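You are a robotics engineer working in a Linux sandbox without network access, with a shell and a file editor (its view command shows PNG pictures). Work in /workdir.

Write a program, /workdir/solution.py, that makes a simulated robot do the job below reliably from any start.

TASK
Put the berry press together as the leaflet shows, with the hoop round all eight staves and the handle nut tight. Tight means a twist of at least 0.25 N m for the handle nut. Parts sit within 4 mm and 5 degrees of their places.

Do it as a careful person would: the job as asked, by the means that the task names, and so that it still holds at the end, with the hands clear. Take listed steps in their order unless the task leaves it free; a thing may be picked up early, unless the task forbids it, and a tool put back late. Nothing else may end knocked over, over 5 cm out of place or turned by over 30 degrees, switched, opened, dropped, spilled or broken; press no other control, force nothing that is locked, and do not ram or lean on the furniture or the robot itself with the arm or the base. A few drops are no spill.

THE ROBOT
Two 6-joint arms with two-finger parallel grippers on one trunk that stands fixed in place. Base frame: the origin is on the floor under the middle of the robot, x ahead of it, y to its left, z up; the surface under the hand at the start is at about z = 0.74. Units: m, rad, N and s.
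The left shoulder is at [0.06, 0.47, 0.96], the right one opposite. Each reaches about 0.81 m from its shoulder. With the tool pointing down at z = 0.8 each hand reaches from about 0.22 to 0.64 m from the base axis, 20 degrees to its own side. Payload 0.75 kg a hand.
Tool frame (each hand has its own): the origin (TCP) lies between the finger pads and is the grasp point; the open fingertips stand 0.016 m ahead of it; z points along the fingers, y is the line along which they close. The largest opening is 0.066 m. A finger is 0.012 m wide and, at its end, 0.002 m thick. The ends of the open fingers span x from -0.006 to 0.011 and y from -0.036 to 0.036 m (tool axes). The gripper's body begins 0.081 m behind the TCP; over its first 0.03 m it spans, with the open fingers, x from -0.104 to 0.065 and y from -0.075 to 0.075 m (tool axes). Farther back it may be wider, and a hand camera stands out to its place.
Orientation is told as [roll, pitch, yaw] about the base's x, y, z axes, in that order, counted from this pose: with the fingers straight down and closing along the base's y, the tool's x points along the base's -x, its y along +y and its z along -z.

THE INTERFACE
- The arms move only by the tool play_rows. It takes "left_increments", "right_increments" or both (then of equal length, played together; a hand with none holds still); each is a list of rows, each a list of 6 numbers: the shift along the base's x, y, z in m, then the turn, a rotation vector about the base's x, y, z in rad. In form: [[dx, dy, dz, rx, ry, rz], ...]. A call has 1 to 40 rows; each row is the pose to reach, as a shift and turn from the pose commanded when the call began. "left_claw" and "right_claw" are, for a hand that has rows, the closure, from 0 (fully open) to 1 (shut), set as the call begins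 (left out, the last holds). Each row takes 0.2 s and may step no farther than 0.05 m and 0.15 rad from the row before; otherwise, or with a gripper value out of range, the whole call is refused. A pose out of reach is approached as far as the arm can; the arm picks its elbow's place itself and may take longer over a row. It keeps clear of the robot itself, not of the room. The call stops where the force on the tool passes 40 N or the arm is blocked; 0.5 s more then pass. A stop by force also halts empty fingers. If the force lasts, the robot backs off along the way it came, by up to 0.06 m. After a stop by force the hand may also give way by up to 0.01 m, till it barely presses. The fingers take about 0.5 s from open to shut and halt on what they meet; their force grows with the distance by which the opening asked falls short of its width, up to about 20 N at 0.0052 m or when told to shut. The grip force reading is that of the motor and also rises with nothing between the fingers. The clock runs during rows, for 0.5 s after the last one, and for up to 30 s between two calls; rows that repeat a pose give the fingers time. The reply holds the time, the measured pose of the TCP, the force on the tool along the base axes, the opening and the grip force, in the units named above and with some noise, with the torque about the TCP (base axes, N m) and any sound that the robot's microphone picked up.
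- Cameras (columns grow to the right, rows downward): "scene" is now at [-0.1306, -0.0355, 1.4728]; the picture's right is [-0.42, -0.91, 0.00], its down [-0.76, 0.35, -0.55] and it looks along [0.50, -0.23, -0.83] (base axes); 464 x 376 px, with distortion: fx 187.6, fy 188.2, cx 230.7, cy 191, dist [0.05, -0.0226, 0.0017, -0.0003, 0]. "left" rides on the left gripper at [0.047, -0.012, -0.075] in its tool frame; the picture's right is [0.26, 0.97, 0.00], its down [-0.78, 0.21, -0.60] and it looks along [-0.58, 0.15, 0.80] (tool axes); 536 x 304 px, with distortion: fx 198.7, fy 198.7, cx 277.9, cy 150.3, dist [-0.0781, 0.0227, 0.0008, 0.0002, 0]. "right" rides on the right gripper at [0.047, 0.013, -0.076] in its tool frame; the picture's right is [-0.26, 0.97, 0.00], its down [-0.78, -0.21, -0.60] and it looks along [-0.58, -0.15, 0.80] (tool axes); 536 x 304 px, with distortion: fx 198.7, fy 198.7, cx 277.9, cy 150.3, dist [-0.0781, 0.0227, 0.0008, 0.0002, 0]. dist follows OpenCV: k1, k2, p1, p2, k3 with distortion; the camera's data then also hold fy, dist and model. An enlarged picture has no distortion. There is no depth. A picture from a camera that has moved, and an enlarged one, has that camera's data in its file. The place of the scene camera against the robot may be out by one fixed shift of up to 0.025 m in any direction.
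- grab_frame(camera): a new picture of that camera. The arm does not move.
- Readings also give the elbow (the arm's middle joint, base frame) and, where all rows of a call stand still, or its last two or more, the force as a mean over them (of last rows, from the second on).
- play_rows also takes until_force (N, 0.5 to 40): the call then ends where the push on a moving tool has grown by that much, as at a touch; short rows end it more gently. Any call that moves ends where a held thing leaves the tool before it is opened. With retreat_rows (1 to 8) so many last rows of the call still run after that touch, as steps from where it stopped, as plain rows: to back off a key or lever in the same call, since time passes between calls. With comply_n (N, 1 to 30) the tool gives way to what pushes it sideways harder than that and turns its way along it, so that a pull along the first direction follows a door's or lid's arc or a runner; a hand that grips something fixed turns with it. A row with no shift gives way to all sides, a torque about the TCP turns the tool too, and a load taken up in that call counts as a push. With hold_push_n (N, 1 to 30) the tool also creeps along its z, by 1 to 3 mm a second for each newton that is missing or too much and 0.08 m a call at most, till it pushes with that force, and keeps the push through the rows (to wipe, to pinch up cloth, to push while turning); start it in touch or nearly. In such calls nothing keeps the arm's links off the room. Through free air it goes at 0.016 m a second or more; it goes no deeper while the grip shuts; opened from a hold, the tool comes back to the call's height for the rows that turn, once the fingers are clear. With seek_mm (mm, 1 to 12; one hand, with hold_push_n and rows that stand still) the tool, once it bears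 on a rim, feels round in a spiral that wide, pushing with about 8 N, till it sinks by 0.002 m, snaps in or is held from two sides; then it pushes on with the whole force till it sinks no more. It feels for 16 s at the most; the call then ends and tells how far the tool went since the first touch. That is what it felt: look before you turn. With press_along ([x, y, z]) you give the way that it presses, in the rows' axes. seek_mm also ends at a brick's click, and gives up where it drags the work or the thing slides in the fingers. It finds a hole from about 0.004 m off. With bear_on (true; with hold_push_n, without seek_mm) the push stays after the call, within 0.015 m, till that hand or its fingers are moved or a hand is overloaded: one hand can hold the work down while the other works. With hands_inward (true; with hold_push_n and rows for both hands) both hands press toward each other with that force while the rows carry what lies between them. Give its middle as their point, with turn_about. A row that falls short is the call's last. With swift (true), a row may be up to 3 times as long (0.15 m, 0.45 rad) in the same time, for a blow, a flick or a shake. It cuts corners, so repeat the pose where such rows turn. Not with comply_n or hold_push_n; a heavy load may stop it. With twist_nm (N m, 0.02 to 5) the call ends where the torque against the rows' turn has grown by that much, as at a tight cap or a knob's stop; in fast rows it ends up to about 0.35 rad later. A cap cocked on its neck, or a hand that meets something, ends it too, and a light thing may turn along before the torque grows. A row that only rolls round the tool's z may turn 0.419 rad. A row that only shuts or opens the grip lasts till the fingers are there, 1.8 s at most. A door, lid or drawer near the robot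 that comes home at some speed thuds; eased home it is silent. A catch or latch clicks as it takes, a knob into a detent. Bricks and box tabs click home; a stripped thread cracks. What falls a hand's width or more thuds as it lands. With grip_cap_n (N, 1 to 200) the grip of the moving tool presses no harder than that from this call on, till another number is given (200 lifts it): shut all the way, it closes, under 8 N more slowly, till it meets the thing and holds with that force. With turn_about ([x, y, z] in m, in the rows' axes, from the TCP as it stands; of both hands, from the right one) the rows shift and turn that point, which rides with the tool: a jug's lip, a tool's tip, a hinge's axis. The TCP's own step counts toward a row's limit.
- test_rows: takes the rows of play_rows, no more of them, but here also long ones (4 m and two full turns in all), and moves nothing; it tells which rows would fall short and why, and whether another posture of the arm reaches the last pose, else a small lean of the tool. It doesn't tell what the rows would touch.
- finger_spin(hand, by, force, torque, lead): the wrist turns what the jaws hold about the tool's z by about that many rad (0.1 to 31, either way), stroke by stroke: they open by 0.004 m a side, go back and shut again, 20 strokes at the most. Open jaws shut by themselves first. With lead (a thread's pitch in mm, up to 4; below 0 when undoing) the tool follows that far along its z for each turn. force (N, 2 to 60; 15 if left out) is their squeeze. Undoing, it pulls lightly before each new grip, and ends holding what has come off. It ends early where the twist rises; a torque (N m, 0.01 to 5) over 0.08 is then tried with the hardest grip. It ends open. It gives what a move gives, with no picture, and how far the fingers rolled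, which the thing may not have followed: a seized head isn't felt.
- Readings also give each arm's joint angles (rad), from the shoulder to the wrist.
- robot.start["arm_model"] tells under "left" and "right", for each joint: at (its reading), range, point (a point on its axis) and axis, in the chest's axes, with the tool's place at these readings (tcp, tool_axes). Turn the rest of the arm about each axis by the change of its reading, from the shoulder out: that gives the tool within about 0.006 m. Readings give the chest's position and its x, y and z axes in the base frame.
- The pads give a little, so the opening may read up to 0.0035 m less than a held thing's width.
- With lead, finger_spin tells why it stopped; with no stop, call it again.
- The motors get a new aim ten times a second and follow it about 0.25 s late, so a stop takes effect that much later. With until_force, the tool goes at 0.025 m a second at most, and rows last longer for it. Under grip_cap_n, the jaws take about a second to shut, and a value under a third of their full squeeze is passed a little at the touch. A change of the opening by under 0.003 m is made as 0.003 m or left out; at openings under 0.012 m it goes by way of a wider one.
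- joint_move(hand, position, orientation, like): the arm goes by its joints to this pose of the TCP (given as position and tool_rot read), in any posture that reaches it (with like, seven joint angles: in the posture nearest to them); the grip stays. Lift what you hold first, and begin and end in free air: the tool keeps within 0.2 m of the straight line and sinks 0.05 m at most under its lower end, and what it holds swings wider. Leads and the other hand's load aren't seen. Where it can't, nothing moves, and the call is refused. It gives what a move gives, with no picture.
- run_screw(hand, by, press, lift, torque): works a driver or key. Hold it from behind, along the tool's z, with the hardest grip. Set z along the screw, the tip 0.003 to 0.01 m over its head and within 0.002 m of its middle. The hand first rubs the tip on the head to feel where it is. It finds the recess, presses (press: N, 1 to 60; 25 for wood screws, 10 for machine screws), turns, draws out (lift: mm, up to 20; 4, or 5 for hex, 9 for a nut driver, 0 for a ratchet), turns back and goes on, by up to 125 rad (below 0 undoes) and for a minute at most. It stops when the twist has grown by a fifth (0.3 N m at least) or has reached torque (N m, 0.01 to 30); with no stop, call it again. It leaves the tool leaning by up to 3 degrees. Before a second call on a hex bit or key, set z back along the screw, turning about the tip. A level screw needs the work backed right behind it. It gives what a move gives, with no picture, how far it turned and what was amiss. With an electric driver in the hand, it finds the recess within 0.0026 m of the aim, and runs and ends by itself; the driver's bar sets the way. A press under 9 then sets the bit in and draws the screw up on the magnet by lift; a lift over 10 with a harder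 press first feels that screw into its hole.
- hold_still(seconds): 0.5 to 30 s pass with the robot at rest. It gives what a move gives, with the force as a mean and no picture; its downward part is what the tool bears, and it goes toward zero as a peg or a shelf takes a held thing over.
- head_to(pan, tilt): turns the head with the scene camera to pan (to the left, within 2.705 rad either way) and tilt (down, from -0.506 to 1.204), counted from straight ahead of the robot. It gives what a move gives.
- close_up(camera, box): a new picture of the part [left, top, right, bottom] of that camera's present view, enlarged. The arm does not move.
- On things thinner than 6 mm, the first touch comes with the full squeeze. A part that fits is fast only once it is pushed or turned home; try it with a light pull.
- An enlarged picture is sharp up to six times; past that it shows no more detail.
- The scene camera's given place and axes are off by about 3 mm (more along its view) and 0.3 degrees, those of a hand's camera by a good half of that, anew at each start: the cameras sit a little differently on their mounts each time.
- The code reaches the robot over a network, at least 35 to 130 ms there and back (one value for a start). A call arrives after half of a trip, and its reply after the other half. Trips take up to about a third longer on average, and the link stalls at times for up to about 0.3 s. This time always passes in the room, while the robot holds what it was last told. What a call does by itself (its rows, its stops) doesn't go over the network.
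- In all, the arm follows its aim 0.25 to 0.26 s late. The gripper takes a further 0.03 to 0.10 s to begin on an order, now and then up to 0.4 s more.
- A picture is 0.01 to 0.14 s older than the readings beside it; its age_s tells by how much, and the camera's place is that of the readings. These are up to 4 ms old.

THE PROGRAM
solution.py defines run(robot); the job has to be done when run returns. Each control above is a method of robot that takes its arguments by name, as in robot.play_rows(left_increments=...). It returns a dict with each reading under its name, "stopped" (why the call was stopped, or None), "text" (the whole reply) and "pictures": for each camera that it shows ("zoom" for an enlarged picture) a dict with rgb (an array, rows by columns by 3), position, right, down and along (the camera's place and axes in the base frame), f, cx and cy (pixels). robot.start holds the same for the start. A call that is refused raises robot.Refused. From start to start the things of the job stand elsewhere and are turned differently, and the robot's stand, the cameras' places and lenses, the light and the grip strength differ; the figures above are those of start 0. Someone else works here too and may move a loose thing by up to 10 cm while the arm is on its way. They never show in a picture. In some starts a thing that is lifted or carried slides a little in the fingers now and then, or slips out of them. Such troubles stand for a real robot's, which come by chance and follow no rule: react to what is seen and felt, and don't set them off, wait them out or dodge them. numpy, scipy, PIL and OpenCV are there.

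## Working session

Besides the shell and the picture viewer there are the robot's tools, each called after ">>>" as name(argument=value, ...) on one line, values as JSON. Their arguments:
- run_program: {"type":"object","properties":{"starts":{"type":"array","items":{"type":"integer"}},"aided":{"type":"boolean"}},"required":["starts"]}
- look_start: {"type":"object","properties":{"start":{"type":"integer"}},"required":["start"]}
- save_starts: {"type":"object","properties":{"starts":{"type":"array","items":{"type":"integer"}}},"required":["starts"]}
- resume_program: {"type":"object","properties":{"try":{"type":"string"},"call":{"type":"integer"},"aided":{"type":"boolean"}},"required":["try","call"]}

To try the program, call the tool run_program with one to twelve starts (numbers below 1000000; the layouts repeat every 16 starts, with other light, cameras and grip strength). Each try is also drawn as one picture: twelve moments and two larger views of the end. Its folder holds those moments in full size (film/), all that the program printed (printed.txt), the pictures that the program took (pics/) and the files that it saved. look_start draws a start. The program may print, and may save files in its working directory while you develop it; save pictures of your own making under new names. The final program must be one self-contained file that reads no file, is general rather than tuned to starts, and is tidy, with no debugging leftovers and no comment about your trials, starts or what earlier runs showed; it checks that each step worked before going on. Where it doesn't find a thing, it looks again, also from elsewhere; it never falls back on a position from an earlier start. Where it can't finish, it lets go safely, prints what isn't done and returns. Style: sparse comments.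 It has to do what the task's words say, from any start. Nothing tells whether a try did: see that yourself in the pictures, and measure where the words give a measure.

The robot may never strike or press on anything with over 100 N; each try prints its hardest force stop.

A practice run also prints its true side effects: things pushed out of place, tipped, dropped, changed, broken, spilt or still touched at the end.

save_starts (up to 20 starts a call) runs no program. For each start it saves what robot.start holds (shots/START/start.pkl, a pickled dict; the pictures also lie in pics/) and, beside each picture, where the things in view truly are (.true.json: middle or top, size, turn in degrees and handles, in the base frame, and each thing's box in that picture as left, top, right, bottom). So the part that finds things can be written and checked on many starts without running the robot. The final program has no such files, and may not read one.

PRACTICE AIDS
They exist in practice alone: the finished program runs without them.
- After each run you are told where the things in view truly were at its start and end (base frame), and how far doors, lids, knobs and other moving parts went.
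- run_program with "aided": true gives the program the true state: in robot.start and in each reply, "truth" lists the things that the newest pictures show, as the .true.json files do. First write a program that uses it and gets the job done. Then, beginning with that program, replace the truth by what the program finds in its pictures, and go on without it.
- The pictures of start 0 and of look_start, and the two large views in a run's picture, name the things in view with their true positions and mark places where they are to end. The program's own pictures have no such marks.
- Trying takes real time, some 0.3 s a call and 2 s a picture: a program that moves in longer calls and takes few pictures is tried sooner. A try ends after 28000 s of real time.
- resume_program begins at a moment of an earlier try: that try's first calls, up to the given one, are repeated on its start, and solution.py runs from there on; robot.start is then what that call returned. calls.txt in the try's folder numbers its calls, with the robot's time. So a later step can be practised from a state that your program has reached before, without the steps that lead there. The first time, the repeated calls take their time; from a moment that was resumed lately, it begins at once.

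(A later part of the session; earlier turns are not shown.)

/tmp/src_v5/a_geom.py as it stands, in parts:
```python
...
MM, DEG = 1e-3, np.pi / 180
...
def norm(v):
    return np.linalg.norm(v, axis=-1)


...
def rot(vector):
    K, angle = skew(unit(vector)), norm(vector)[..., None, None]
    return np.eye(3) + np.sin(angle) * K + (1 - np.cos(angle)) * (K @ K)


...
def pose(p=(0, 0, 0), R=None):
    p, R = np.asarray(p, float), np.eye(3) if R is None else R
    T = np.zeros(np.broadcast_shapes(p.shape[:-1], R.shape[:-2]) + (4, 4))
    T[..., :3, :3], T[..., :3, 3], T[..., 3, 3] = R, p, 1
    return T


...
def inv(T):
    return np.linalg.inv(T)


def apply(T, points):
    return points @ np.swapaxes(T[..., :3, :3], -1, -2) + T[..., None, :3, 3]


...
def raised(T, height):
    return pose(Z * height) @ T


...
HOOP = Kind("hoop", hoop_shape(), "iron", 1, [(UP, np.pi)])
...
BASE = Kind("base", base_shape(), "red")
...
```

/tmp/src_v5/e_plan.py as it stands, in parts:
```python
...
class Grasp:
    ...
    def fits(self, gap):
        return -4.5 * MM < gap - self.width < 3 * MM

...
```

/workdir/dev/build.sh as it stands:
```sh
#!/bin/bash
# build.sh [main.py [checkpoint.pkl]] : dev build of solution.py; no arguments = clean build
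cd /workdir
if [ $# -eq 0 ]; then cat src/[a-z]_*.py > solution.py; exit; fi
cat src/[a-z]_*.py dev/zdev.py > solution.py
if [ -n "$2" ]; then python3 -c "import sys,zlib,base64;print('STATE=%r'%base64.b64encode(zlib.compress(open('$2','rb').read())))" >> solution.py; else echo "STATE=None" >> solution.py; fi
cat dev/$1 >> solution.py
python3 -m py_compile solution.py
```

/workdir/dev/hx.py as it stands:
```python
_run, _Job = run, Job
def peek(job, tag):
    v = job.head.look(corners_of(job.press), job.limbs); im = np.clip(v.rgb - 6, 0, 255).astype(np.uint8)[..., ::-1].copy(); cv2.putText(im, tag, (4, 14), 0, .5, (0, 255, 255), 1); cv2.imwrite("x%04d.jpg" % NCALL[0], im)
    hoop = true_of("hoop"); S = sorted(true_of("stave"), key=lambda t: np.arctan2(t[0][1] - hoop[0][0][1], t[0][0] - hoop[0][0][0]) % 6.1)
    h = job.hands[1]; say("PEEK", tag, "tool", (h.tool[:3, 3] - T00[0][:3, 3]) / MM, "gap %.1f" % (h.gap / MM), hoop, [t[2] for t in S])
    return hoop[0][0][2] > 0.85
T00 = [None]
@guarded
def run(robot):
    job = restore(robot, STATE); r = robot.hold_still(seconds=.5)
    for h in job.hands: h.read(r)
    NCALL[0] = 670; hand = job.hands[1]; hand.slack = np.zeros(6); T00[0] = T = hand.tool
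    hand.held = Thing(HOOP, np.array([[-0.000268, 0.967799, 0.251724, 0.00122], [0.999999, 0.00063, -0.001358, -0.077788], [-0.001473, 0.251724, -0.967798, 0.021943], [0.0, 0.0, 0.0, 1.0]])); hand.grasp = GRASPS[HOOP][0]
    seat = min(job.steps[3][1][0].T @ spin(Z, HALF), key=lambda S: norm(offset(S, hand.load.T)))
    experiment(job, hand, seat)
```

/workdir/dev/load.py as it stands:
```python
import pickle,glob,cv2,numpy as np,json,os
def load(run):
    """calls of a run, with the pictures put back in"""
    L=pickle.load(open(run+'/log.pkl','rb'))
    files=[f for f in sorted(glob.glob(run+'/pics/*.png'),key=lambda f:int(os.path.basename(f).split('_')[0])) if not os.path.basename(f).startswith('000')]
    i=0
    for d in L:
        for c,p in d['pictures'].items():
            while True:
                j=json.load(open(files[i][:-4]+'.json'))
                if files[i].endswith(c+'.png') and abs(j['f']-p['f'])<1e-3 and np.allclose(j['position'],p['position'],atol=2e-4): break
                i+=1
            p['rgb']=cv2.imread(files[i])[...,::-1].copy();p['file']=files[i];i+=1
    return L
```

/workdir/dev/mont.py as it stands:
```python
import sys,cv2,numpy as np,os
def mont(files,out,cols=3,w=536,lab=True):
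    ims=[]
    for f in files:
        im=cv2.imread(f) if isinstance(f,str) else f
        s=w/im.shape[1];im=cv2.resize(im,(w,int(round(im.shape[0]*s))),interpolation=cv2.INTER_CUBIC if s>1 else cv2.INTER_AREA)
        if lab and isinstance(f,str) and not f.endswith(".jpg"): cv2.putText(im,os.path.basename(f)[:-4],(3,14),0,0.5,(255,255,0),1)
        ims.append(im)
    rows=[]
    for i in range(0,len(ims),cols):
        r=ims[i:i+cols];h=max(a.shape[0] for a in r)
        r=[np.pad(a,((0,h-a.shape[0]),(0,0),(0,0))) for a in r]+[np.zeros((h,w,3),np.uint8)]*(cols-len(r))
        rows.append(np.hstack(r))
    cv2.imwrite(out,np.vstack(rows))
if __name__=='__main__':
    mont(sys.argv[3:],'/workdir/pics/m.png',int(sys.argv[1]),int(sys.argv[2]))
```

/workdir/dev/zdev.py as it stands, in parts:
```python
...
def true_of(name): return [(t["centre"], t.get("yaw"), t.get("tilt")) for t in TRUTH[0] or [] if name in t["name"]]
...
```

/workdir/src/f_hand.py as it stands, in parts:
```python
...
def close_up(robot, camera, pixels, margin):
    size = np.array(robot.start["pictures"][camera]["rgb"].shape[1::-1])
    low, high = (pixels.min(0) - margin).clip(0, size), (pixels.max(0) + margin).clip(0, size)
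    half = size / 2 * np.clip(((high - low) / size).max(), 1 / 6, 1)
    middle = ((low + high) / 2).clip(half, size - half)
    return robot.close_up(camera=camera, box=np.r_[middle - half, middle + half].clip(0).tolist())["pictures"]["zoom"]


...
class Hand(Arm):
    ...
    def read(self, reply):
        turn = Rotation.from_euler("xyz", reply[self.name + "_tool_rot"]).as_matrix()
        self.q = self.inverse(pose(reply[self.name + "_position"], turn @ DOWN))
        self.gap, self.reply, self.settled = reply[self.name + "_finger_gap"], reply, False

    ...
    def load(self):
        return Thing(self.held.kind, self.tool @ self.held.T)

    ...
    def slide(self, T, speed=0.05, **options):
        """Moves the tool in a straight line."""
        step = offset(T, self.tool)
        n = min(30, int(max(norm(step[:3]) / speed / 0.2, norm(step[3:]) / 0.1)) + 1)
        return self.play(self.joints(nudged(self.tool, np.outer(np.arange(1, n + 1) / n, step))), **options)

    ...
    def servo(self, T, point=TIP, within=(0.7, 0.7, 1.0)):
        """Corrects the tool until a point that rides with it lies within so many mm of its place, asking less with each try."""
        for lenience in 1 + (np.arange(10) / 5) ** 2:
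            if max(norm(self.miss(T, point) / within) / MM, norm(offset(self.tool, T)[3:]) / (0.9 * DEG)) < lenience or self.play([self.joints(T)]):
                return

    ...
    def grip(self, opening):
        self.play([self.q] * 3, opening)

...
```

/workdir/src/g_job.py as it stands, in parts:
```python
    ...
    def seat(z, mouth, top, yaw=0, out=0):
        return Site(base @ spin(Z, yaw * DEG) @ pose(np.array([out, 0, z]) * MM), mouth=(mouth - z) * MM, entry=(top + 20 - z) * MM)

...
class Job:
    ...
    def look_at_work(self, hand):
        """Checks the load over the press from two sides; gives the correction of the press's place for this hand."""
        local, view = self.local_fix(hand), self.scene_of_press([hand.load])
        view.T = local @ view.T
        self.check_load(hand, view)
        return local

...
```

```bash
cd /workdir; cat > dev/m8.py <<'EOF'
def state(job):
    job.robot.close_up(camera="scene", box=[100, 60, 364, 316])
    h = true_of("hoop")[0]; c = np.round(np.array(h[0][:2]) / .005) * .005 if C0[0] is None else C0[0]; C0[0] = c
    S = sorted(true_of("stave"), key=lambda t: (np.arctan2(t[0][1] - c[1], t[0][0] - c[0]) + .3) % 6.283)
    return np.array(h[0]) - [*c, .864], h[2], "".join(str(min(9, t[2])) for t in S)
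C0 = [None]
def experiment(job, hand, seat):
    R = seat[:3, :3]
    def at(d, e, h): return seat @ pose(np.array([d, e, h]) * MM)
    def rel(): return (inv(seat) @ hand.load.T)[:3, 3]
    off = np.zeros(3)
    for d, e, h in TRIALS:
        hand.slide(raised(hand.tool, .005)); errs = []
        job.look_at_work(hand)
        for k in range(4):
            hand.servo(at(*(np.array([(-.6, .5, 6), (.5, -.6, 5), (d * .5, e * .5, 5.5), (d, e, 4.5)][k]) + off / MM)) @ inv(hand.held.T), hand.foot, (.5, .5, 1)); hand.read(job.robot.hold_still(seconds=.5))
            errs.append(rel() - state(job)[0] @ R)
        off = np.mean(errs, 0)
        hand.servo(at(*(np.array([d, e, 4]) + off / MM)) @ inv(hand.held.T), hand.foot, (.35, .35, 1))
        hand.slide(at(*(np.array([d, e, h]) + off / MM)) @ inv(hand.held.T)); hand.read(job.robot.hold_still(seconds=.5))
        s = state(job); p = (rel() - off) / MM
        hand.grip(hand.grasp.width + 6 * MM); s2 = state(job)
        print("at", p, "tilt", s[1], s[2], "->", s2[0] @ R / MM, s2[1], s2[2], "off", off / MM)
        if s2[0][2] < -.002: return
        hand.grip(0)
EOF
cat > /tmp/go.sh <<'EOF'
#!/bin/bash
cd /workdir; (echo "TRIALS = $1"; cat dev/m8.py dev/hx.py) > dev/m9.py; dev/build.sh m9.py runs/023_start22/ck0624.pkl
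EOF
chmod +x /tmp/go.sh; /tmp/go.sh "[(0,0,.7),(0,1,.7),(0,1.6,.7),(0,2.2,.7),(0,2.7,.7),(0,3.2,.7),(0,3.7,.7),(0,4.3,.7)]"
```

```text
(no output)
```

>>> resume_program(try="023_start22", call=669, aided=true)

```text
start 22: the program ran to its end; ended at 1061 s after 82 calls; force stops 0; side effects: none; picture: runs/030_start22/film.png
truly, at the start (base frame, m): screw sleeve middle [0.572, 0.167, 0.775], turned -116.0 degrees; oak pressing disc middle [0.346, -0.33, 0.754], turned -61.0 degrees; spacer block middle [0.612, 0.082, 0.749], turned 123.0 degrees; spacer block middle [0.322, 0.302, 0.749], turned -21.0 degrees; thrust head middle [0.3, -0.523, 0.748], turned -153.0 degrees; brass ring middle [0.44, -0.601, 0.744], turned -121.0 degrees; basket stave middle [0.277, 0.075, 0.79], turned 17.0 degrees; basket stave middle [0.26, -0.15, 0.746], turned 8.0 degrees; basket stave middle [0.283, -0.086, 0.79], turned -41.0 degrees; basket stave middle [0.35, 0.217, 0.79], turned -90.0 degrees; basket stave middle [0.298, 0.16, 0.79], turned -53.0 degrees; basket stave middle [0.608, -0.117, 0.79], turned -140.0 degrees; basket stave middle [0.415, 0.316, 0.79], turned -82.0 degrees; basket stave middle [0.493, 0.34, 0.79], turned -101.0 degrees; iron hoop middle [0.53, -0.399, 0.748], turned -6.0 degrees; handle nut middle [0.388, 0.003, 0.752], turned -93.0 degrees
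truly, at the end (base frame, m): screw sleeve middle [0.444, -0.149, 0.811], turned -90.0 degrees; oak pressing disc middle [0.346, -0.33, 0.754], turned -61.0 degrees; spacer block middle [0.612, 0.082, 0.749], turned 123.0 degrees; spacer block middle [0.322, 0.302, 0.749], turned -21.0 degrees; thrust head middle [0.3, -0.523, 0.748], turned -153.0 degrees; brass ring middle [0.44, -0.601, 0.744], turned -121.0 degrees; basket stave middle [0.484, -0.111, 0.826], turned -135.0 degrees; basket stave middle [0.39, -0.15, 0.826], turned 0.0 degrees; basket stave middle [0.5, -0.15, 0.826], turned 0.0 degrees; basket stave middle [0.445, -0.205, 0.826], turned -90.0 degrees; basket stave middle [0.445, -0.095, 0.826], turned -90.0 degrees; basket stave middle [0.406, -0.188, 0.826], turned -135.0 degrees; basket stave middle [0.484, -0.188, 0.826], turned -45.0 degrees; basket stave middle [0.406, -0.111, 0.826], turned 135.0 degrees; iron hoop middle [0.445, -0.149, 0.817], turned 90.0 degrees; handle nut middle [0.388, 0.003, 0.752], turned -93.0 degrees
at [-1.5  1.1  5. ] tilt 1 00000230 -> [-2. -0.  0.] 0 00010140 off [ 1.3 -0.6  1. ]
at [-0.2  1.6  4.6] tilt 3 01001110 -> [ -1.  -0. -47.] 4 54444455 off [ 1.2 -0.9  4.5]
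```

```bash
cd /workdir; grep -E "play|load" runs/030_start22/log.txt | head -42 | cut -c1-140
```

```text
1004.2 #671      play r 1  err [-1.8 -0.8 -4.9] [-0.3  0.6  0. ] q 1.78 0.85 F [ -0.2  -3.  -10.1]  gap 33.5 
1005.2 #675   load sup 0.83 seen 381 [-0.   0.1  0. ] [0.1 0.1 0. ] truth [-0.4 -1.   0.4]
1006.9 #676      play r 1  err [-0.9  0.6 -3. ] [-0.2  0.3  0. ] q 1.78 0.85 F [ 1.1  0.2 -9.6]  gap 33.5 
1007.7 #677      play r 1  err [-0.2  0.8 -0.4] [-0.1 -0.   0.1] q 1.78 0.85 F [  0.5  -0.5 -11.6]  gap 33.7 
1008.5 #678      play r 1  err [0.9 1.9 2.2] [ 0.4 -0.4  0.1] q 1.78 0.85 F [ 6.5  5.7 -7.3]  gap 33.7 
1009.2 #679      play r 1  err [-0.7  1.1  2.1] [ 0.1 -0.   0.2] q 1.78 0.85 F [-0.7 -0.4 -5.1]  gap 33.7 
1010.2 #680      play r 1  err [1.1 1.4 1.8] [ 0.5 -0.4  0.1] q 1.78 0.84 F [ 2.   3.1 -1.9]  gap 33.7 
1011.0 #681      play r 1  err [-0.6 -0.5  1.3] [ 0.1 -0.  -0.3] q 1.78 0.85 F [-2.2 -2.3 -2.1]  gap 33.7 
1012.9 #684      play r 1  err [-0.4 -0.5 -0.2] [-0.1 -0.   0. ] q 1.79 0.85 F [1.5 2.2 0.7]  gap 33.7 
1013.7 #685      play r 1  err [-1.2 -0.7 -1. ] [-0.2  0.1  0. ] q 1.79 0.85 F [-7.2 -3.  -3.1]  gap 33.7 
1014.5 #686      play r 1  err [-0.9 -0.4 -0.5] [-0.3  0.4  0.1] q 1.78 0.85 F [-9.3 -7.6 -3.6]  gap 33.7 
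1015.4 #687      play r 1  err [ 0.1  0.9 -0.5] [ 0.1  0.1 -0. ] q 1.78 0.85 F [-1.8 -0.4 -1.9]  gap 33.7 
1016.2 #688      play r 1  err [1.4 0.6 0.2] [ 0.1 -0.3 -0. ] q 1.78 0.84 F [ 7.3  5.3 -3.9]  gap 33.7 
1017.0 #689      play r 1  err [-0.1 -0.8 -1.6] [-0.1 -0.  -0.1] q 1.79 0.84 F [10.   6.  -7.1]  gap 33.7 
1018.9 #692      play r 1  err [-0.7 -1.4 -0.3] [-0.3  0.2 -0.2] q 1.78 0.85 F [-2.  -1.9 -9.2]  gap 33.7 
1019.7 #693      play r 1  err [-0.6  1.1  0.5] [ 0.3  0.3 -0. ] q 1.78 0.85 F [-3.  -2.2 -8. ]  gap 33.7 
1020.5 #694      play r 1  err [1.5 1.5 1.1] [ 0.2 -0.4  0. ] q 1.78 0.84 F [ 3.2  1.9 -4.9]  gap 33.7 
1021.2 #695      play r 1  err [-0.4  0.4  0.6] [-0.1  0.  -0.1] q 1.78 0.85 F [ 3.2  2.7 -6.4]  gap 33.7 
1023.2 #698      play r 1  err [0.6 1.5 1.7] [ 0.3 -0.3  0.1] q 1.78 0.84 F [ 3.9  3.6 -1. ]  gap 33.7 
1023.9 #699      play r 1  err [-0.9 -0.9 -0.9] [-0.1 -0.2  0.2] q 1.79 0.84 F [ 0.   0.8 -0.8]  gap 33.7 
1024.7 #700      play r 1  err [-0.7 -0.1  0.1] [-0.2  0.4 -0.1] q 1.78 0.86 F [-9.2 -6.9 -4.6]  gap 33.7 
1026.7 #703      play r 1  err [ 1.5  1.2 -0.9] [-0.  -0.3  0.3] q 1.79 0.84 F [ 9.8  7.7 -6.2]  gap 33.7 
1027.5 #704      play r 1  err [-0.9 -0.3 -1.3] [-0.2  0.1 -0.3] q 1.79 0.85 F [ 9.9  8.4 -7.5]  gap 33.7 
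1028.3 #705      play r 1  err [-1.4 -0.5 -1.3] [-0.1  0.4 -0.1] q 1.79 0.85 F [ 2.3  3.3 -8. ]  gap 33.7 
1029.1 #706      play r 1  err [ 1.3 -0.6  0.1] [ 0.2 -0.3  0.3] q 1.79 0.84 F [ 2.9  3.  -9. ]  gap 33.7 
1029.9 #707      play r 1  err [-0.3  0.1  0.1] [ 0. -0. -0.] q 1.79 0.84 F [-0.4 -0.7 -8.8]  gap 33.7 
1030.7 #708      play r 1  err [1.3 1.9 4.1] [ 0.5 -0.6  0. ] q 1.79 0.83 F [ 1.7 -0.2 -0.5]  gap 33.7 
1033.3 #711      play r 3  err [ 0.4 -1.2 -0.2] [-0.2  0.1 -0. ] q 1.79 0.84 F [-3.7 -4.1 -0.4]  gap 39.5 
1034.8 #713      play r 3  err [0.  0.4 0. ] [ 0.1 -0.   0. ] q 1.79 0.84 F [-1.7 -1.2  0. ]  gap 33.7 
1035.5 #714      play r 1  err [-1.3 -0.3 -3.5] [-0.4  0.4 -0.2] q 1.78 0.86 F [ -0.2  -0.4 -10.7]  gap 33.7 
1036.6 #718   load sup 0.82 seen 384 [-2.3  0.3  5.2] [-1.  -0.7 -0.6] truth [-0.3 -1.5  0.4]
1038.3 #719      play r 1  err [-0.4  1.1  1. ] [ 0.  -0.2  0.6] q 1.80 0.83 F [10.1  8.8 -6.5]  gap 33.7 
1039.1 #720      play r 1  err [-0.2 -0.1  0.9] [ 0.2 -0.   0.2] q 1.80 0.83 F [ 1.   0.8 -6.1]  gap 33.5 
1039.8 #721      play r 1  err [-0.1 -0.4  0.9] [ 0.2 -0.  -0.3] q 1.80 0.83 F [-3.4 -2.8 -3.5]  gap 33.5 
1040.6 #722      play r 1  err [-0.1 -0.6  1.1] [ 0.1 -0.  -0.2] q 1.80 0.84 F [-8.7 -6.3 -3.4]  gap 33.5 
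1041.4 #723      play r 1  err [0.4 0.1 1.3] [ 0.  -0.1  0.3] q 1.79 0.84 F [-8.5 -7.6 -4.1]  gap 33.5 
1043.3 #726      play r 1  err [1.5 2.  0.5] [ 0.4 -0.3 -0.1] q 1.80 0.82 F [6.2 5.9 0.2]  gap 33.7 
1044.1 #727      play r 1  err [ 0.1  1.  -0.7] [ 0.2 -0.1 -0.2] q 1.80 0.82 F [ 9.1  6.3 -3.9]  gap 33.7 
1044.9 #728      play r 1  err [-0.1 -1.7  0. ] [-0.2  0.1  0. ] q 1.81 0.83 F [ 4.9  5.1 -5.4]  gap 33.5 
1045.7 #729      play r 1  err [-0.4 -2.   0.3] [-0.2  0.2  0.1] q 1.81 0.83 F [ 1.7 -0.8 -3.1]  gap 33.5 
1046.5 #730      play r 1  err [-1.9  0.2  0.3] [-0.2  0.2  0.1] q 1.81 0.84 F [-5.7 -5.1 -1.5]  gap 33.5 
1047.2 #731      play r 1  err [1.  0.7 0.4] [-0.  -0.4  0.1] q 1.80 0.82 F [-5.4 -4.4 -1.4]  gap 33.5 
```

```bash
cd /workdir; cat > dev/t_hooperr.py <<'EOF'
from lib import *
import re,glob
np.set_printoptions(precision=1, suppress=True, linewidth=200)
def nums(s): return np.array([float(x) for x in re.findall(r'-?\d+\.\d*',s)])
for d in sorted(glob.glob('/workdir/runs/'+sys.argv[1])):
    try: L=pickle.load(open(d+'/loads.pkl','rb'))
    except Exception: continue
    log=open(d+'/log.txt').read().split('\n'); out=[]
    for l in L:
        if not(l['hand']['held'] and l['hand']['held'][0]=='hoop' and l['scene']): continue
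        h=[x for x in l['truth'] if 'hoop' in x['name']][0]; B=[T for n,T,r in l['hand']['things'] if n=='base'][0]
        if h['centre'][2]>.9: continue
        c=np.array([.495 if B[0,3]-l['shift'][0]>.47 else .445, round((B[1,3]-l['shift'][1])/.05)*.05,.74])
        k=[i for i,x in enumerate(log) if '#%d   load sup'%l['call'] in x][0]
        x=nums([x for x in log[k-4:k] if 'press sup' in x][-1].split('seen')[1])[-6:]; piv=apply(B,BASE.shape.centre)[0]
        M=pose(piv+x[:3]*MM,rot(x[3:]*DEG))@pose(-piv)
        T=inv(M)@l['hand']['tool']@l['after']; e=(apply(T,HOOP.shape.centre)[0]-B[:3,3])-(np.array(h['centre'])-c)
        out.append(e/MM)
    if out: print(d[-11:],l['hand']['hand'][0],'camside %+.0f'%np.sign((l['hand']['T'][0,3]-l['hand']['tool'][0,3])),'lug %+.0f'%np.sign(l['hand']['tool'][1,3]-B[1,3]),'mean',np.mean(out,0),'|',*out)
EOF
cd dev; export OMP_NUM_THREADS=1 OPENBLAS_NUM_THREADS=1; python3 t_hooperr.py '02[39]_*'
```

```text
023_start19 r camside +1 lug -1 mean [ 0.3 -0.4 -0.4] | [ 0.6 -0.4 -0.1] [ 0.  -0.5 -0.6]
023_start22 r camside -1 lug +1 mean [-0.5 -0.5  0.2] | [-0.5 -0.5  0.2]
023_start23 r camside -1 lug -1 mean [ 0.3  0.2 -0.6] | [ 0.7  0.2 -0.7] [-0.   0.3 -0.5]
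023_start25 r camside -1 lug +1 mean [ 0.1  0.2 -0.7] | [ 0.1  0.2 -0.7]
023_start26 r camside -1 lug +1 mean [-0.1  0.3 -0.5] | [-0.  -0.1 -0.5] [-0.2  0.6 -0.6]
023_start27 r camside -1 lug -1 mean [ 0.4  0.1 -0.8] | [ 0.4  0.1 -0.8]
029_start32 r camside -1 lug +1 mean [-0.9  0.8  0.6] | [-0.1  0.8 -0.1] [-1.2  0.8  1.2] [-1.4  0.7  0.7]
029_start34 r camside -1 lug -1 mean [-0.1  0.1 -0.2] | [-0.2  0.1  0.5] [-0.5 -0.1 -0.4] [ 0.4  0.2 -0.7]
029_start36 r camside -1 lug -1 mean [ 0.6 -0.   0.1] | [ 1.3  0.3 -0.6] [-0.1 -0.3  0.7]
029_start38 r camside -1 lug -1 mean [-0.1 -0.   0. ] | [-0.5 -0.3 -0.1] [0.3 0.3 0.1] [-0.2 -0.2  0.1]
029_start40 r camside -1 lug +1 mean [ 0.2 -0.2  0.3] | [0.5 0.2 0.3] [ 0.1 -0.4  0.5] [-0.1 -0.3  0.3]
029_start43 r camside -1 lug -1 mean [0.2 0.  0.2] | [0.5 0.4 0.5] [ 0.3 -0.6  0.1] [-0.3  0.2  0.1]
029_start47 r camside -1 lug +1 mean [-0.5  0.5  0.6] | [-0.9  0.   0.6] [-0.2  1.4  1.5] [-0.3  0.2 -0.1]
```

```bash
cd /workdir; cat > dev/m8.py <<'EOF'
def state(job):
    job.robot.close_up(camera="scene", box=[100, 60, 364, 316])
    h = true_of("hoop")[0]; c = np.round(np.array(h[0][:2]) / .005) * .005 if C0[0] is None else C0[0]; C0[0] = c
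    S = sorted(true_of("stave"), key=lambda t: (np.arctan2(t[0][1] - c[1], t[0][0] - c[0]) + .3) % 6.283)
    return np.array(h[0]) - [*c, .864], h[2], "".join(str(min(9, t[2])) for t in S)
C0 = [None]
def ease_down(hand, aim, top):
    for k, lenience in enumerate(1 + (np.arange(20) / 14) ** 2):
        hand.servo(raised(aim, 0.005 + top * MM), hand.foot, (1, 1, 1.5))
        for height in (2.5, 0.8, 0.8, 0.8):
            hand.slide(raised(aim, (height + top) * MM))
            miss = hand.miss(aim, hand.foot) / MM - [0, 0, top]
            if miss[2] < 3 and norm(miss[:2]) > 0.7 * lenience: break
            if miss[2] < 1.8: return k
def experiment(job, hand, seat):
    R = seat[:3, :3]
    def at(d, e, h): return seat @ pose(np.array([d, e, h]) * MM)
    def rel(): return (inv(seat) @ hand.load.T)[:3, 3]
    off = np.zeros(3); grasped = hand.held.T
    for d, e, h in TRIALS:
        hand.slide(raised(hand.tool, .008)); errs = []
        job.look_at_work(hand)
        for k in range(6):
            hand.slide(at(*(np.array([d * .5, e * .5, 5 + k % 2 * 1.5]) + off / MM)) @ inv(hand.held.T)); hand.read(job.robot.hold_still(seconds=.5))
            errs.append(rel() - state(job)[0] @ R)
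        off = np.mean(errs, 0)
        n = ease_down(hand, at(*(np.array([d, e, 0]) + off / MM)) @ inv(hand.held.T), h); hand.read(job.robot.hold_still(seconds=.5))
        s = state(job); p = (rel() - off) / MM
        hand.grip(hand.grasp.width + 6 * MM); s2 = state(job)
        print("n", n, "at", p, "tilt", s[1], s[2], "->", s2[0] @ R / MM, s2[1], s2[2], "off", off / MM)
        if s2[0][2] < -.002: return
        T = at(*(np.array([*(s2[0] @ R)[:2] / MM, -1]) + off / MM)) @ inv(grasped)
        hand.servo(T, within=(1, 1, .7)); hand.grip(0)
EOF
/tmp/go.sh "[(0,0,0),(0,1.2,0),(0,1.8,0),(0,2.3,0),(0,2.8,0),(0,3.3,0),(0,3.8,0),(0,4.3,0)]"
```

```text
(no output)
```

>>> resume_program(try="023_start22", call=669, aided=true)

```text
start 22: the program ran to its end; ended at 1157 s after 201 calls; force stops 0; side effects: berry stave is still touched; picture: runs/031_start22/film.png
truly, at the start (base frame, m): screw sleeve middle [0.572, 0.167, 0.775], turned -116.0 degrees; oak pressing disc middle [0.346, -0.33, 0.754], turned -61.0 degrees; spacer block middle [0.612, 0.082, 0.749], turned 123.0 degrees; spacer block middle [0.322, 0.302, 0.749], turned -21.0 degrees; thrust head middle [0.3, -0.523, 0.748], turned -153.0 degrees; brass ring middle [0.44, -0.601, 0.744], turned -121.0 degrees; basket stave middle [0.277, 0.075, 0.79], turned 17.0 degrees; basket stave middle [0.26, -0.15, 0.746], turned 8.0 degrees; basket stave middle [0.283, -0.086, 0.79], turned -41.0 degrees; basket stave middle [0.35, 0.217, 0.79], turned -90.0 degrees; basket stave middle [0.298, 0.16, 0.79], turned -53.0 degrees; basket stave middle [0.608, -0.117, 0.79], turned -140.0 degrees; basket stave middle [0.415, 0.316, 0.79], turned -82.0 degrees; basket stave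 middle [0.493, 0.34, 0.79], turned -101.0 degrees; iron hoop middle [0.53, -0.399, 0.748], turned -6.0 degrees; handle nut middle [0.388, 0.003, 0.752], turned -93.0 degrees
truly, at the end (base frame, m): screw sleeve middle [0.444, -0.149, 0.811], turned -90.0 degrees; oak pressing disc middle [0.346, -0.33, 0.754], turned -61.0 degrees; spacer block middle [0.612, 0.082, 0.749], turned 123.0 degrees; spacer block middle [0.322, 0.302, 0.749], turned -21.0 degrees; thrust head middle [0.3, -0.523, 0.748], turned -153.0 degrees; brass ring middle [0.44, -0.601, 0.744], turned -121.0 degrees; basket stave middle [0.483, -0.111, 0.826], turned -135.0 degrees; basket stave middle [0.39, -0.15, 0.826], turned 0.0 degrees; basket stave middle [0.5, -0.15, 0.826], turned 0.0 degrees; basket stave middle [0.446, -0.203, 0.826], turned -90.0 degrees; basket stave middle [0.445, -0.095, 0.826], turned -90.0 degrees; basket stave middle [0.407, -0.189, 0.826], turned -135.0 degrees; basket stave middle [0.483, -0.189, 0.826], turned -45.0 degrees; basket stave middle [0.406, -0.111, 0.826], turned 135.0 degrees; iron hoop middle [0.444, -0.15, 0.816], turned 90.0 degrees; handle nut middle [0.388, 0.003, 0.752], turned -93.0 degrees
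n None at [-0.3  1.2  3.3] tilt 1 10000362 -> [  5.  -1. -48.] 5 55444575 off [-3.9 -0.5  0.7]
```

```bash
cd /workdir; sed -i 's/^C0 = \[None\]/C0 = [np.array([.445, -.15])]/' dev/m8.py; /tmp/go.sh "[(0,0,0),(0,1.2,0),(0,1.8,0),(0,2.3,0),(0,2.8,0),(0,3.3,0),(0,3.8,0),(0,4.3,0)]"; grep -E "play" runs/031_start22/log.txt | sed -n '20,50p' | cut -c1-75
```

```text
1028.1 #706      play r 1  err [-1.3 -1.3 -2.3] [-0.4  0.3 -0.2] q 1.78 0.8
1028.9 #707      play r 1  err [-1.8 -0.3 -2.3] [-0.2  0.5  0.3] q 1.78 0.8
1029.7 #708      play r 1  err [0.1 0.7 0.7] [ 0.2 -0.2  0.2] q 1.78 0.84 F
1030.4 #709      play r 1  err [0.5 0.5 2.7] [ 0.2 -0.3 -0.1] q 1.78 0.84 F
1031.2 #710      play r 1  err [0.7 0.5 2.7] [ 0.3 -0.4 -0.2] q 1.78 0.84 F
1032.0 #711      play r 1  err [0.8 0.3 2.7] [ 0.2 -0.4 -0. ] q 1.78 0.84 F
1032.8 #712      play r 1  err [-0.7 -1.2 -1.4] [-0.2  0.2 -0.1] q 1.78 0.8
1033.6 #713      play r 1  err [-1.1 -1.2 -1.5] [-0.2  0.4  0.1] q 1.78 0.8
1034.3 #714      play r 1  err [-1.  -0.8 -1.4] [-0.2  0.4  0.1] q 1.77 0.8
1035.1 #715      play r 1  err [-0.6 -0.1 -0.9] [-0.1  0.  -0.4] q 1.77 0.8
1035.9 #716      play r 1  err [0.7 1.1 1.9] [ 0.3 -0.2  0.1] q 1.77 0.85 F
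1036.7 #717      play r 1  err [1.7 1.3 3.3] [ 0.4 -0.5  0.3] q 1.78 0.84 F
1037.5 #718      play r 1  err [2.  0.3 2.9] [ 0.4 -0.7 -0.3] q 1.78 0.84 F
1038.2 #719      play r 1  err [ 0.4 -0.   2.1] [ 0.3 -0.3 -0.2] q 1.78 0.8
1039.0 #720      play r 1  err [-0.9 -0.9 -2.5] [-0.2  0.4  0. ] q 1.77 0.8
1039.8 #721      play r 1  err [-0.9 -0.9 -2.4] [-0.3  0.4  0.1] q 1.77 0.8
1040.6 #722      play r 1  err [-0.7 -0.7 -2.2] [-0.3  0.4 -0.1] q 1.77 0.8
1041.4 #723      play r 1  err [-0.6 -0.6 -2.1] [-0.3  0.2 -0.1] q 1.77 0.8
1042.2 #724      play r 1  err [-0.1  0.3 -2. ] [-0.1  0.1 -0.2] q 1.77 0.8
1043.0 #725      play r 1  err [0.3 0.7 0.5] [ 0.3 -0.1  0.3] q 1.78 0.84 F
1043.8 #726      play r 1  err [ 0.6 -0.   2.4] [ 0.1 -0.3  0.2] q 1.78 0.8
1044.6 #727      play r 1  err [ 0.5 -0.3  2.3] [ 0.2 -0.3 -0.3] q 1.78 0.8
1045.4 #728      play r 1  err [0.4 0.1 2.1] [ 0.2 -0.2  0.1] q 1.78 0.84 F
1046.2 #729      play r 1  err [-0.7 -1.  -2. ] [-0.3  0.1  0.2] q 1.78 0.8
1047.0 #730      play r 1  err [-1.4 -0.9 -2.1] [-0.3  0.4 -0.1] q 1.78 0.8
1047.8 #731      play r 1  err [-1.5 -0.3 -1.6] [-0.2  0.4 -0.1] q 1.77 0.8
1048.5 #732      play r 1  err [-1.   0.2 -1.3] [-0.1  0.2  0.1] q 1.77 0.8
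1049.3 #733      play r 1  err [1.2 0.9 2. ] [-0.  -0.4 -0.1] q 1.77 0.85 F
1050.1 #734      play r 1  err [1.9 1.3 3.4] [ 0.5 -0.5 -0. ] q 1.77 0.84 F
1050.9 #735      play r 1  err [1.4 0.6 2.9] [ 0.2 -0.3 -0.1] q 1.77 0.84 F
1051.7 #736      play r 1  err [1.  0.4 2.5] [ 0.3 -0.2  0.1] q 1.78 0.84 F
```

>>> resume_program(try="023_start22", call=669, aided=true)

```text
start 22: the program ran to its end; ended at 1104 s after 143 calls; force stops 0; side effects: berry stave is still touched; picture: runs/032_start22/film.png
truly, at the start (base frame, m): screw sleeve middle [0.572, 0.167, 0.775], turned -116.0 degrees; oak pressing disc middle [0.346, -0.33, 0.754], turned -61.0 degrees; spacer block middle [0.612, 0.082, 0.749], turned 123.0 degrees; spacer block middle [0.322, 0.302, 0.749], turned -21.0 degrees; thrust head middle [0.3, -0.523, 0.748], turned -153.0 degrees; brass ring middle [0.44, -0.601, 0.744], turned -121.0 degrees; basket stave middle [0.277, 0.075, 0.79], turned 17.0 degrees; basket stave middle [0.26, -0.15, 0.746], turned 8.0 degrees; basket stave middle [0.283, -0.086, 0.79], turned -41.0 degrees; basket stave middle [0.35, 0.217, 0.79], turned -90.0 degrees; basket stave middle [0.298, 0.16, 0.79], turned -53.0 degrees; basket stave middle [0.608, -0.117, 0.79], turned -140.0 degrees; basket stave middle [0.415, 0.316, 0.79], turned -82.0 degrees; basket stave middle [0.493, 0.34, 0.79], turned -101.0 degrees; iron hoop middle [0.53, -0.399, 0.748], turned -6.0 degrees; handle nut middle [0.388, 0.003, 0.752], turned -93.0 degrees
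truly, at the end (base frame, m): screw sleeve middle [0.444, -0.149, 0.811], turned -90.0 degrees; oak pressing disc middle [0.346, -0.33, 0.754], turned -61.0 degrees; spacer block middle [0.612, 0.082, 0.749], turned 123.0 degrees; spacer block middle [0.322, 0.302, 0.749], turned -21.0 degrees; thrust head middle [0.3, -0.523, 0.748], turned -153.0 degrees; brass ring middle [0.44, -0.601, 0.744], turned -121.0 degrees; basket stave middle [0.483, -0.111, 0.826], turned -135.0 degrees; basket stave middle [0.39, -0.15, 0.826], turned 0.0 degrees; basket stave middle [0.5, -0.15, 0.826], turned 0.0 degrees; basket stave middle [0.446, -0.205, 0.826], turned -90.0 degrees; basket stave middle [0.445, -0.095, 0.826], turned -90.0 degrees; basket stave middle [0.406, -0.189, 0.826], turned -135.0 degrees; basket stave middle [0.484, -0.188, 0.826], turned -45.0 degrees; basket stave middle [0.407, -0.111, 0.826], turned 135.0 degrees; iron hoop middle [0.444, -0.15, 0.817], turned 90.0 degrees; handle nut middle [0.388, 0.003, 0.752], turned -93.0 degrees
n 5 at [0.2 0.1 0.4] tilt 0 00000031 -> [0. 0. 0.] 0 00000051 off [ 1.3 -0.3  0.7]
n 2 at [-0.2  0.9  1.1] tilt 1 00000041 -> [0. 0. 0.] 0 00000040 off [ 1.4 -0.8  1.2]
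n 0 at [0.2 2.1 0.7] tilt 1 01011130 -> [  0.  -1. -47.] 4 55444455 off [ 1.2 -0.5  1. ]
```

```bash
cd /workdir; cat > dev/m8.py <<'EOF'
def state(job):
    job.robot.close_up(camera="scene", box=[100, 60, 364, 316])
    h = true_of("hoop")[0]; c = C0[0]
    S = sorted(true_of("stave"), key=lambda t: (np.arctan2(t[0][1] - c[1], t[0][0] - c[0]) + .3) % 6.283)
    return np.array(h[0]) - [*c, .864], h[2], "".join(str(min(9, t[2])) for t in S)
C0 = [np.array([.445, -.15])]
def experiment(job, hand, seat):
    R = seat[:3, :3]
    def at(*p): return seat @ pose(np.array(p) * MM + off)
    def rel(): return (inv(seat) @ hand.load.T)[:3, 3]
    off = np.zeros(3); grasped = hand.held.T
    for d, e, h in TRIALS:
        hand.slide(raised(hand.tool, .012)); errs = []
        job.look_at_work(hand)
        for k in range(6):
            hand.slide(at(d * .5, e * .5, h + k % 2 * 1.5) @ inv(hand.held.T)); hand.read(job.robot.hold_still(seconds=.5))
            errs.append(rel() - state(job)[0] @ R)
        off = np.mean(errs, 0); aim = at(d, e, h) @ inv(hand.held.T)
        for n in range(25):
            hand.slide(aim); miss = hand.miss(aim, hand.foot) / MM
            if norm(miss / [.4, .4, 1.2]) < 1 + (n / 16) ** 2: break
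        hand.read(job.robot.hold_still(seconds=.5))
        s = state(job); p = (rel() - off) / MM
        hand.grip(hand.grasp.width + 6 * MM); s2 = state(job)
        print("n", n, "at", p, "tilt", s[1], s[2], "->", s2[0] @ R / MM, s2[1], s2[2], "off", off / MM)
        if s2[0][2] < -.002: return
        x, y, _ = s2[0] @ R / MM
        for dd, z in ((5, 12), (5, 8.3), (-1, 8.3), (-1, 4), (-1, -1), (0, -1)): hand.servo(at(x + dd, y, z) @ inv(grasped), within=(1, 1, .7))
        hand.grip(0)
        if not hand.grasp.fits(hand.gap): return print("gap", hand.gap)
EOF
/tmp/go.sh "[(0,0,12),(0,1.2,12),(0,1.8,12),(0,2.3,12),(0,2.8,12),(0,3.3,12),(0,3.8,12)]"
```

```text
(no output)
```

>>> resume_program(try="023_start22", call=669, aided=true)

```text
start 22: the program ran to its end; ended at 1108 s after 139 calls; force stops 1, the hardest at 40 N; side effects: none; picture: runs/033_start22/film.png
truly, at the start (base frame, m): screw sleeve middle [0.572, 0.167, 0.775], turned -116.0 degrees; oak pressing disc middle [0.346, -0.33, 0.754], turned -61.0 degrees; spacer block middle [0.612, 0.082, 0.749], turned 123.0 degrees; spacer block middle [0.322, 0.302, 0.749], turned -21.0 degrees; thrust head middle [0.3, -0.523, 0.748], turned -153.0 degrees; brass ring middle [0.44, -0.601, 0.744], turned -121.0 degrees; basket stave middle [0.277, 0.075, 0.79], turned 17.0 degrees; basket stave middle [0.26, -0.15, 0.746], turned 8.0 degrees; basket stave middle [0.283, -0.086, 0.79], turned -41.0 degrees; basket stave middle [0.35, 0.217, 0.79], turned -90.0 degrees; basket stave middle [0.298, 0.16, 0.79], turned -53.0 degrees; basket stave middle [0.608, -0.117, 0.79], turned -140.0 degrees; basket stave middle [0.415, 0.316, 0.79], turned -82.0 degrees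; basket stave middle [0.493, 0.34, 0.79], turned -101.0 degrees; iron hoop middle [0.53, -0.399, 0.748], turned -6.0 degrees; handle nut middle [0.388, 0.003, 0.752], turned -93.0 degrees
truly, at the end (base frame, m): screw sleeve middle [0.444, -0.149, 0.811], turned -90.0 degrees; oak pressing disc middle [0.346, -0.33, 0.754], turned -61.0 degrees; spacer block middle [0.612, 0.082, 0.749], turned 123.0 degrees; spacer block middle [0.322, 0.302, 0.749], turned -21.0 degrees; thrust head middle [0.3, -0.523, 0.748], turned -153.0 degrees; brass ring middle [0.44, -0.601, 0.744], turned -121.0 degrees; basket stave middle [0.483, -0.111, 0.826], turned -135.0 degrees; basket stave middle [0.39, -0.15, 0.826], turned 0.0 degrees; basket stave middle [0.5, -0.15, 0.826], turned 0.0 degrees; basket stave middle [0.444, -0.205, 0.827], turned -90.0 degrees; basket stave middle [0.445, -0.095, 0.826], turned -90.0 degrees; basket stave middle [0.406, -0.188, 0.826], turned -135.0 degrees; basket stave middle [0.484, -0.188, 0.826], turned -45.0 degrees; basket stave middle [0.406, -0.111, 0.826], turned 135.0 degrees; iron hoop middle [0.444, -0.15, 0.817], turned 90.0 degrees; handle nut middle [0.388, 0.003, 0.752], turned -93.0 degrees
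n 10 at [-0.3 -0.  12.4] tilt 1 00000010 -> [-1.  1.  0.] 0 00000030 off [ 1.2 -0.7  0.9]
n 2 at [ 0.1  0.9 11.3] tilt 1 00000010 -> [-2.  3.  0.] 0 00002230 off [ 1.2 -0.5  0.4]
gap 0.0
```

```bash
cd /workdir; ls runs/029_start32/pics | sed -n '300,306p'; grep -n "close_up" runs/029_start32/calls.txt | sed -n '200,202p' | cut -c1-150; grep -ln "loads.pkl" dev/*.py; cat dev/lib.py; cat dev/t5.py | head -30
```

```text
1222_zoom.png
1225_zoom.json
1225_zoom.png
1228_zoom.json
1228_zoom.png
1231_zoom.json
1231_zoom.png
779:779 942.5 s close_up
780:780 942.6 s close_up
781:781 942.6 s close_up
dev/t_hooperr.py
dev/zdev.py
import sys,glob,pickle,time;sys.path[:0]=['/workdir/dev']
for _f in sorted(glob.glob('/workdir/src/[a-y]_*.py')): exec(compile(open(_f).read(),_f,'exec'),globals())
from load import load
from mont import mont
np.set_printoptions(precision=2,suppress=True,linewidth=200)
KN={'basket stave':STAVE,'screw sleeve':SLEEVE,'oak pressing disc':DISC,'spacer block':SPACER,'thrust head':HEAD,'brass ring':RING,'iron hoop':HOOP,'handle nut':NUT}
def runs(): return [glob.glob('/workdir/runs/00[56]_start%d'%s)[0] for s in range(16)]
def campose(p): return pose(p['position'],np.array([p['right'],p['down'],p['along']]).T)
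def mkview(p,T=None,**k): return View(p['rgb'],campose(p) if T is None else T,p['f'],(p['cx'],p['cy']),**k)
def draw(view,things,k=2,crop=None,others=(),text=None):
    im=cv2.resize((np.clip((view.rgb-6)*130/np.exp(view.tint[0])*.9,0,255)).astype(np.uint8)[...,::-1],None,fx=k,fy=k,interpolation=cv2.INTER_CUBIC);A=[]
    for t in things:
        P,o,ol,_=t.kind.shape.edges(apply(inv(t.T),view.eye)[0]);P=apply(t.T,P);v=view.unhidden(P,[x for x in things if x is not t]+list(others)+view.blockers)
        U=(view.project(P[v])+.5)*k-.5;A.append(U)
        for u,l in zip(U,ol[v]): cv2.circle(im,tuple(int(a) for a in np.round(u*16)),14,(0,255,0) if l else (255,120,0),-1,shift=4)
        if text and len(U): cv2.putText(im,text(t),tuple(int(a) for a in U.mean(0)),0,.5,(255,255,255),1)
    if crop:
        U=np.vstack(A)
        if len(U):
            c=((U.min(0)+U.max(0))/2).astype(int);h=int(np.ptp(U,axis=0).max()/2+crop);im=np.pad(im,((h,h),(h,h),(0,0)));im=im[c[1]:c[1]+2*h,c[0]:c[0]+2*h]
    return im
def sceneview(s):
    L=load(runs()[s]);P=[d['pictures']['zoom'] for d in L[4:17]];rgb,f,c=mosaic(P);v=View(rgb,campose(P[0]),f,c);B=find_base(v)
    B0=pose([B[0,3],B[1,3],TABLE],rot(Z*heading(B)));v.T=B0@inv(B)@v.T;return v,B0,L
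def top(v,c,half,z,res=.4):
    g=np.stack(np.meshgrid(np.arange(-half,half,res),np.arange(-half,half,res)),-1)*MM;P=np.dstack([c[0]-g[...,1],c[1]-g[...,0],np.full(g.shape[:2],z)])
    return np.clip(cv2.remap(v.rgb,v.project(P).astype(np.float32),None,cv2.INTER_CUBIC)*150/np.exp(v.tint[0]),0,255).astype(np.uint8)[...,::-1].copy()
import json
KK={k.name:k for k in PARTS+(RACK,PEG,BASE,SCREW)}
def runviews(run):
    "call -> (View, record) for the hand views of a run"
    d='/workdir/runs/'+run;J=[(json.load(open(f)),f[:-4]+'png') for f in sorted(glob.glob(d+'/pics/*_zoom.json'),key=lambda f:int(f.split('/')[-1].split('_')[0]))];out={};k=0
    for v in pickle.load(open(d+'/views.pkl','rb')):
        while abs(J[k][0]['f']-v['f'])+abs(J[k][0]['cx']-v['centre'][0])+abs(J[k][0]['cy']-v['centre'][1])>.3: k+=1
        v['file']=J[k][1];k+=1;out[v['call']]=v
    return out
def viewof(v):
    fingers=[Thing(kind,v['tool']@pose(Y*side*v['gap']/2)) for kind,side in zip(FINGERS,(1,-1))]
    return View(cv2.imread(v['file'])[...,::-1],v['T'],v['f'],v['centre'],fingers,v['tint'])
def thingsof(v): return [Thing(KK[n],T,r) for n,T,r in v['things']]
def plot(panels,file='/workdir/pics/m.png',W=1300,H=140):
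    "panels: lists of series, each scaled on its own"
    im=np.full((H*len(panels),W,3),255,np.uint8)
    for i,p in enumerate(panels):
        for n,(s,c) in enumerate(zip(p,[(255,0,0),(0,0,255),(0,150,0),(0,0,0)])):
            s=np.asarray(s,float);u=np.c_[np.linspace(5,W-5,len(s)),H*i+H-8-(s-s.min())/(np.ptp(s)+1e-12)*(H-24)].astype(np.int32)
            cv2.polylines(im,[u],False,c,1,cv2.LINE_AA);cv2.putText(im,'%.2f..%.2f'%(s.min(),s.max()),(5+170*n,H*i+12),0,.45,c,1)
    cv2.imwrite(file,im)
def loadck(path):
    "a Job from a dev checkpoint"
    N={k.name:k for k in PARTS+(RACK,PEG,BASE,SCREW,ELBOW_ROOM)};N.update({"g%s%d"%(k.name,i):g for k,gs in GRASPS.items() for i,g in enumerate(gs)})
    class Un(pickle.Unpickler):
        def persistent_load(s,k):
            if k=='robot': return None
            if k.startswith('img'): return np.zeros((*map(int,k[3:].split(',')),3),np.uint8)
            return globals()[k[3:]] if k.startswith('cls') else N.get(k)
    return Un(open('/workdir/runs/'+path,'rb')).load()[0]
from lib import *
np.set_printoptions(precision=2)
def tool(r,n): return pose(r[n+'_position'],Rotation.from_euler('xyz',r[n+'_tool_rot']).as_matrix()@DOWN)
for run in ('007_start8','007_start4'):
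    L=load('/workdir/runs/'+run);last=None;out=[]
    for d in L:
        if 'left_position' in d: last=d
        for k,p in d.get('pictures',{}).items():
            if last is None or 'position' not in p: continue
            for n in ('left','right'):
                M=inv(tool(last,n))@campose(p)
                if norm(M[:3,3])<.12: out.append((n[0],k,(M[:3,3]/MM).round(1).tolist(),last[n+'_finger_gap']))
    print(run,len(out))
    for o in out[::max(1,len(out)//12)]: print('  ',o)
for s in range(4):
    st=pickle.load(open('/workdir/shots/%d/start.pkl'%s,'rb'))
    for n in ('left','right'):
        a=Arm(n);T=tool(st,n);print(s,n,(inv(T)@campose(st['pictures'][n]))[:3,3]/MM,(a.forward(a.inverse(T))-T)[:3,3]/MM)
job=loadck('023_start22/ck0624.pkl');print([h.given_mount[:3,3]/MM for h in job.hands])
```

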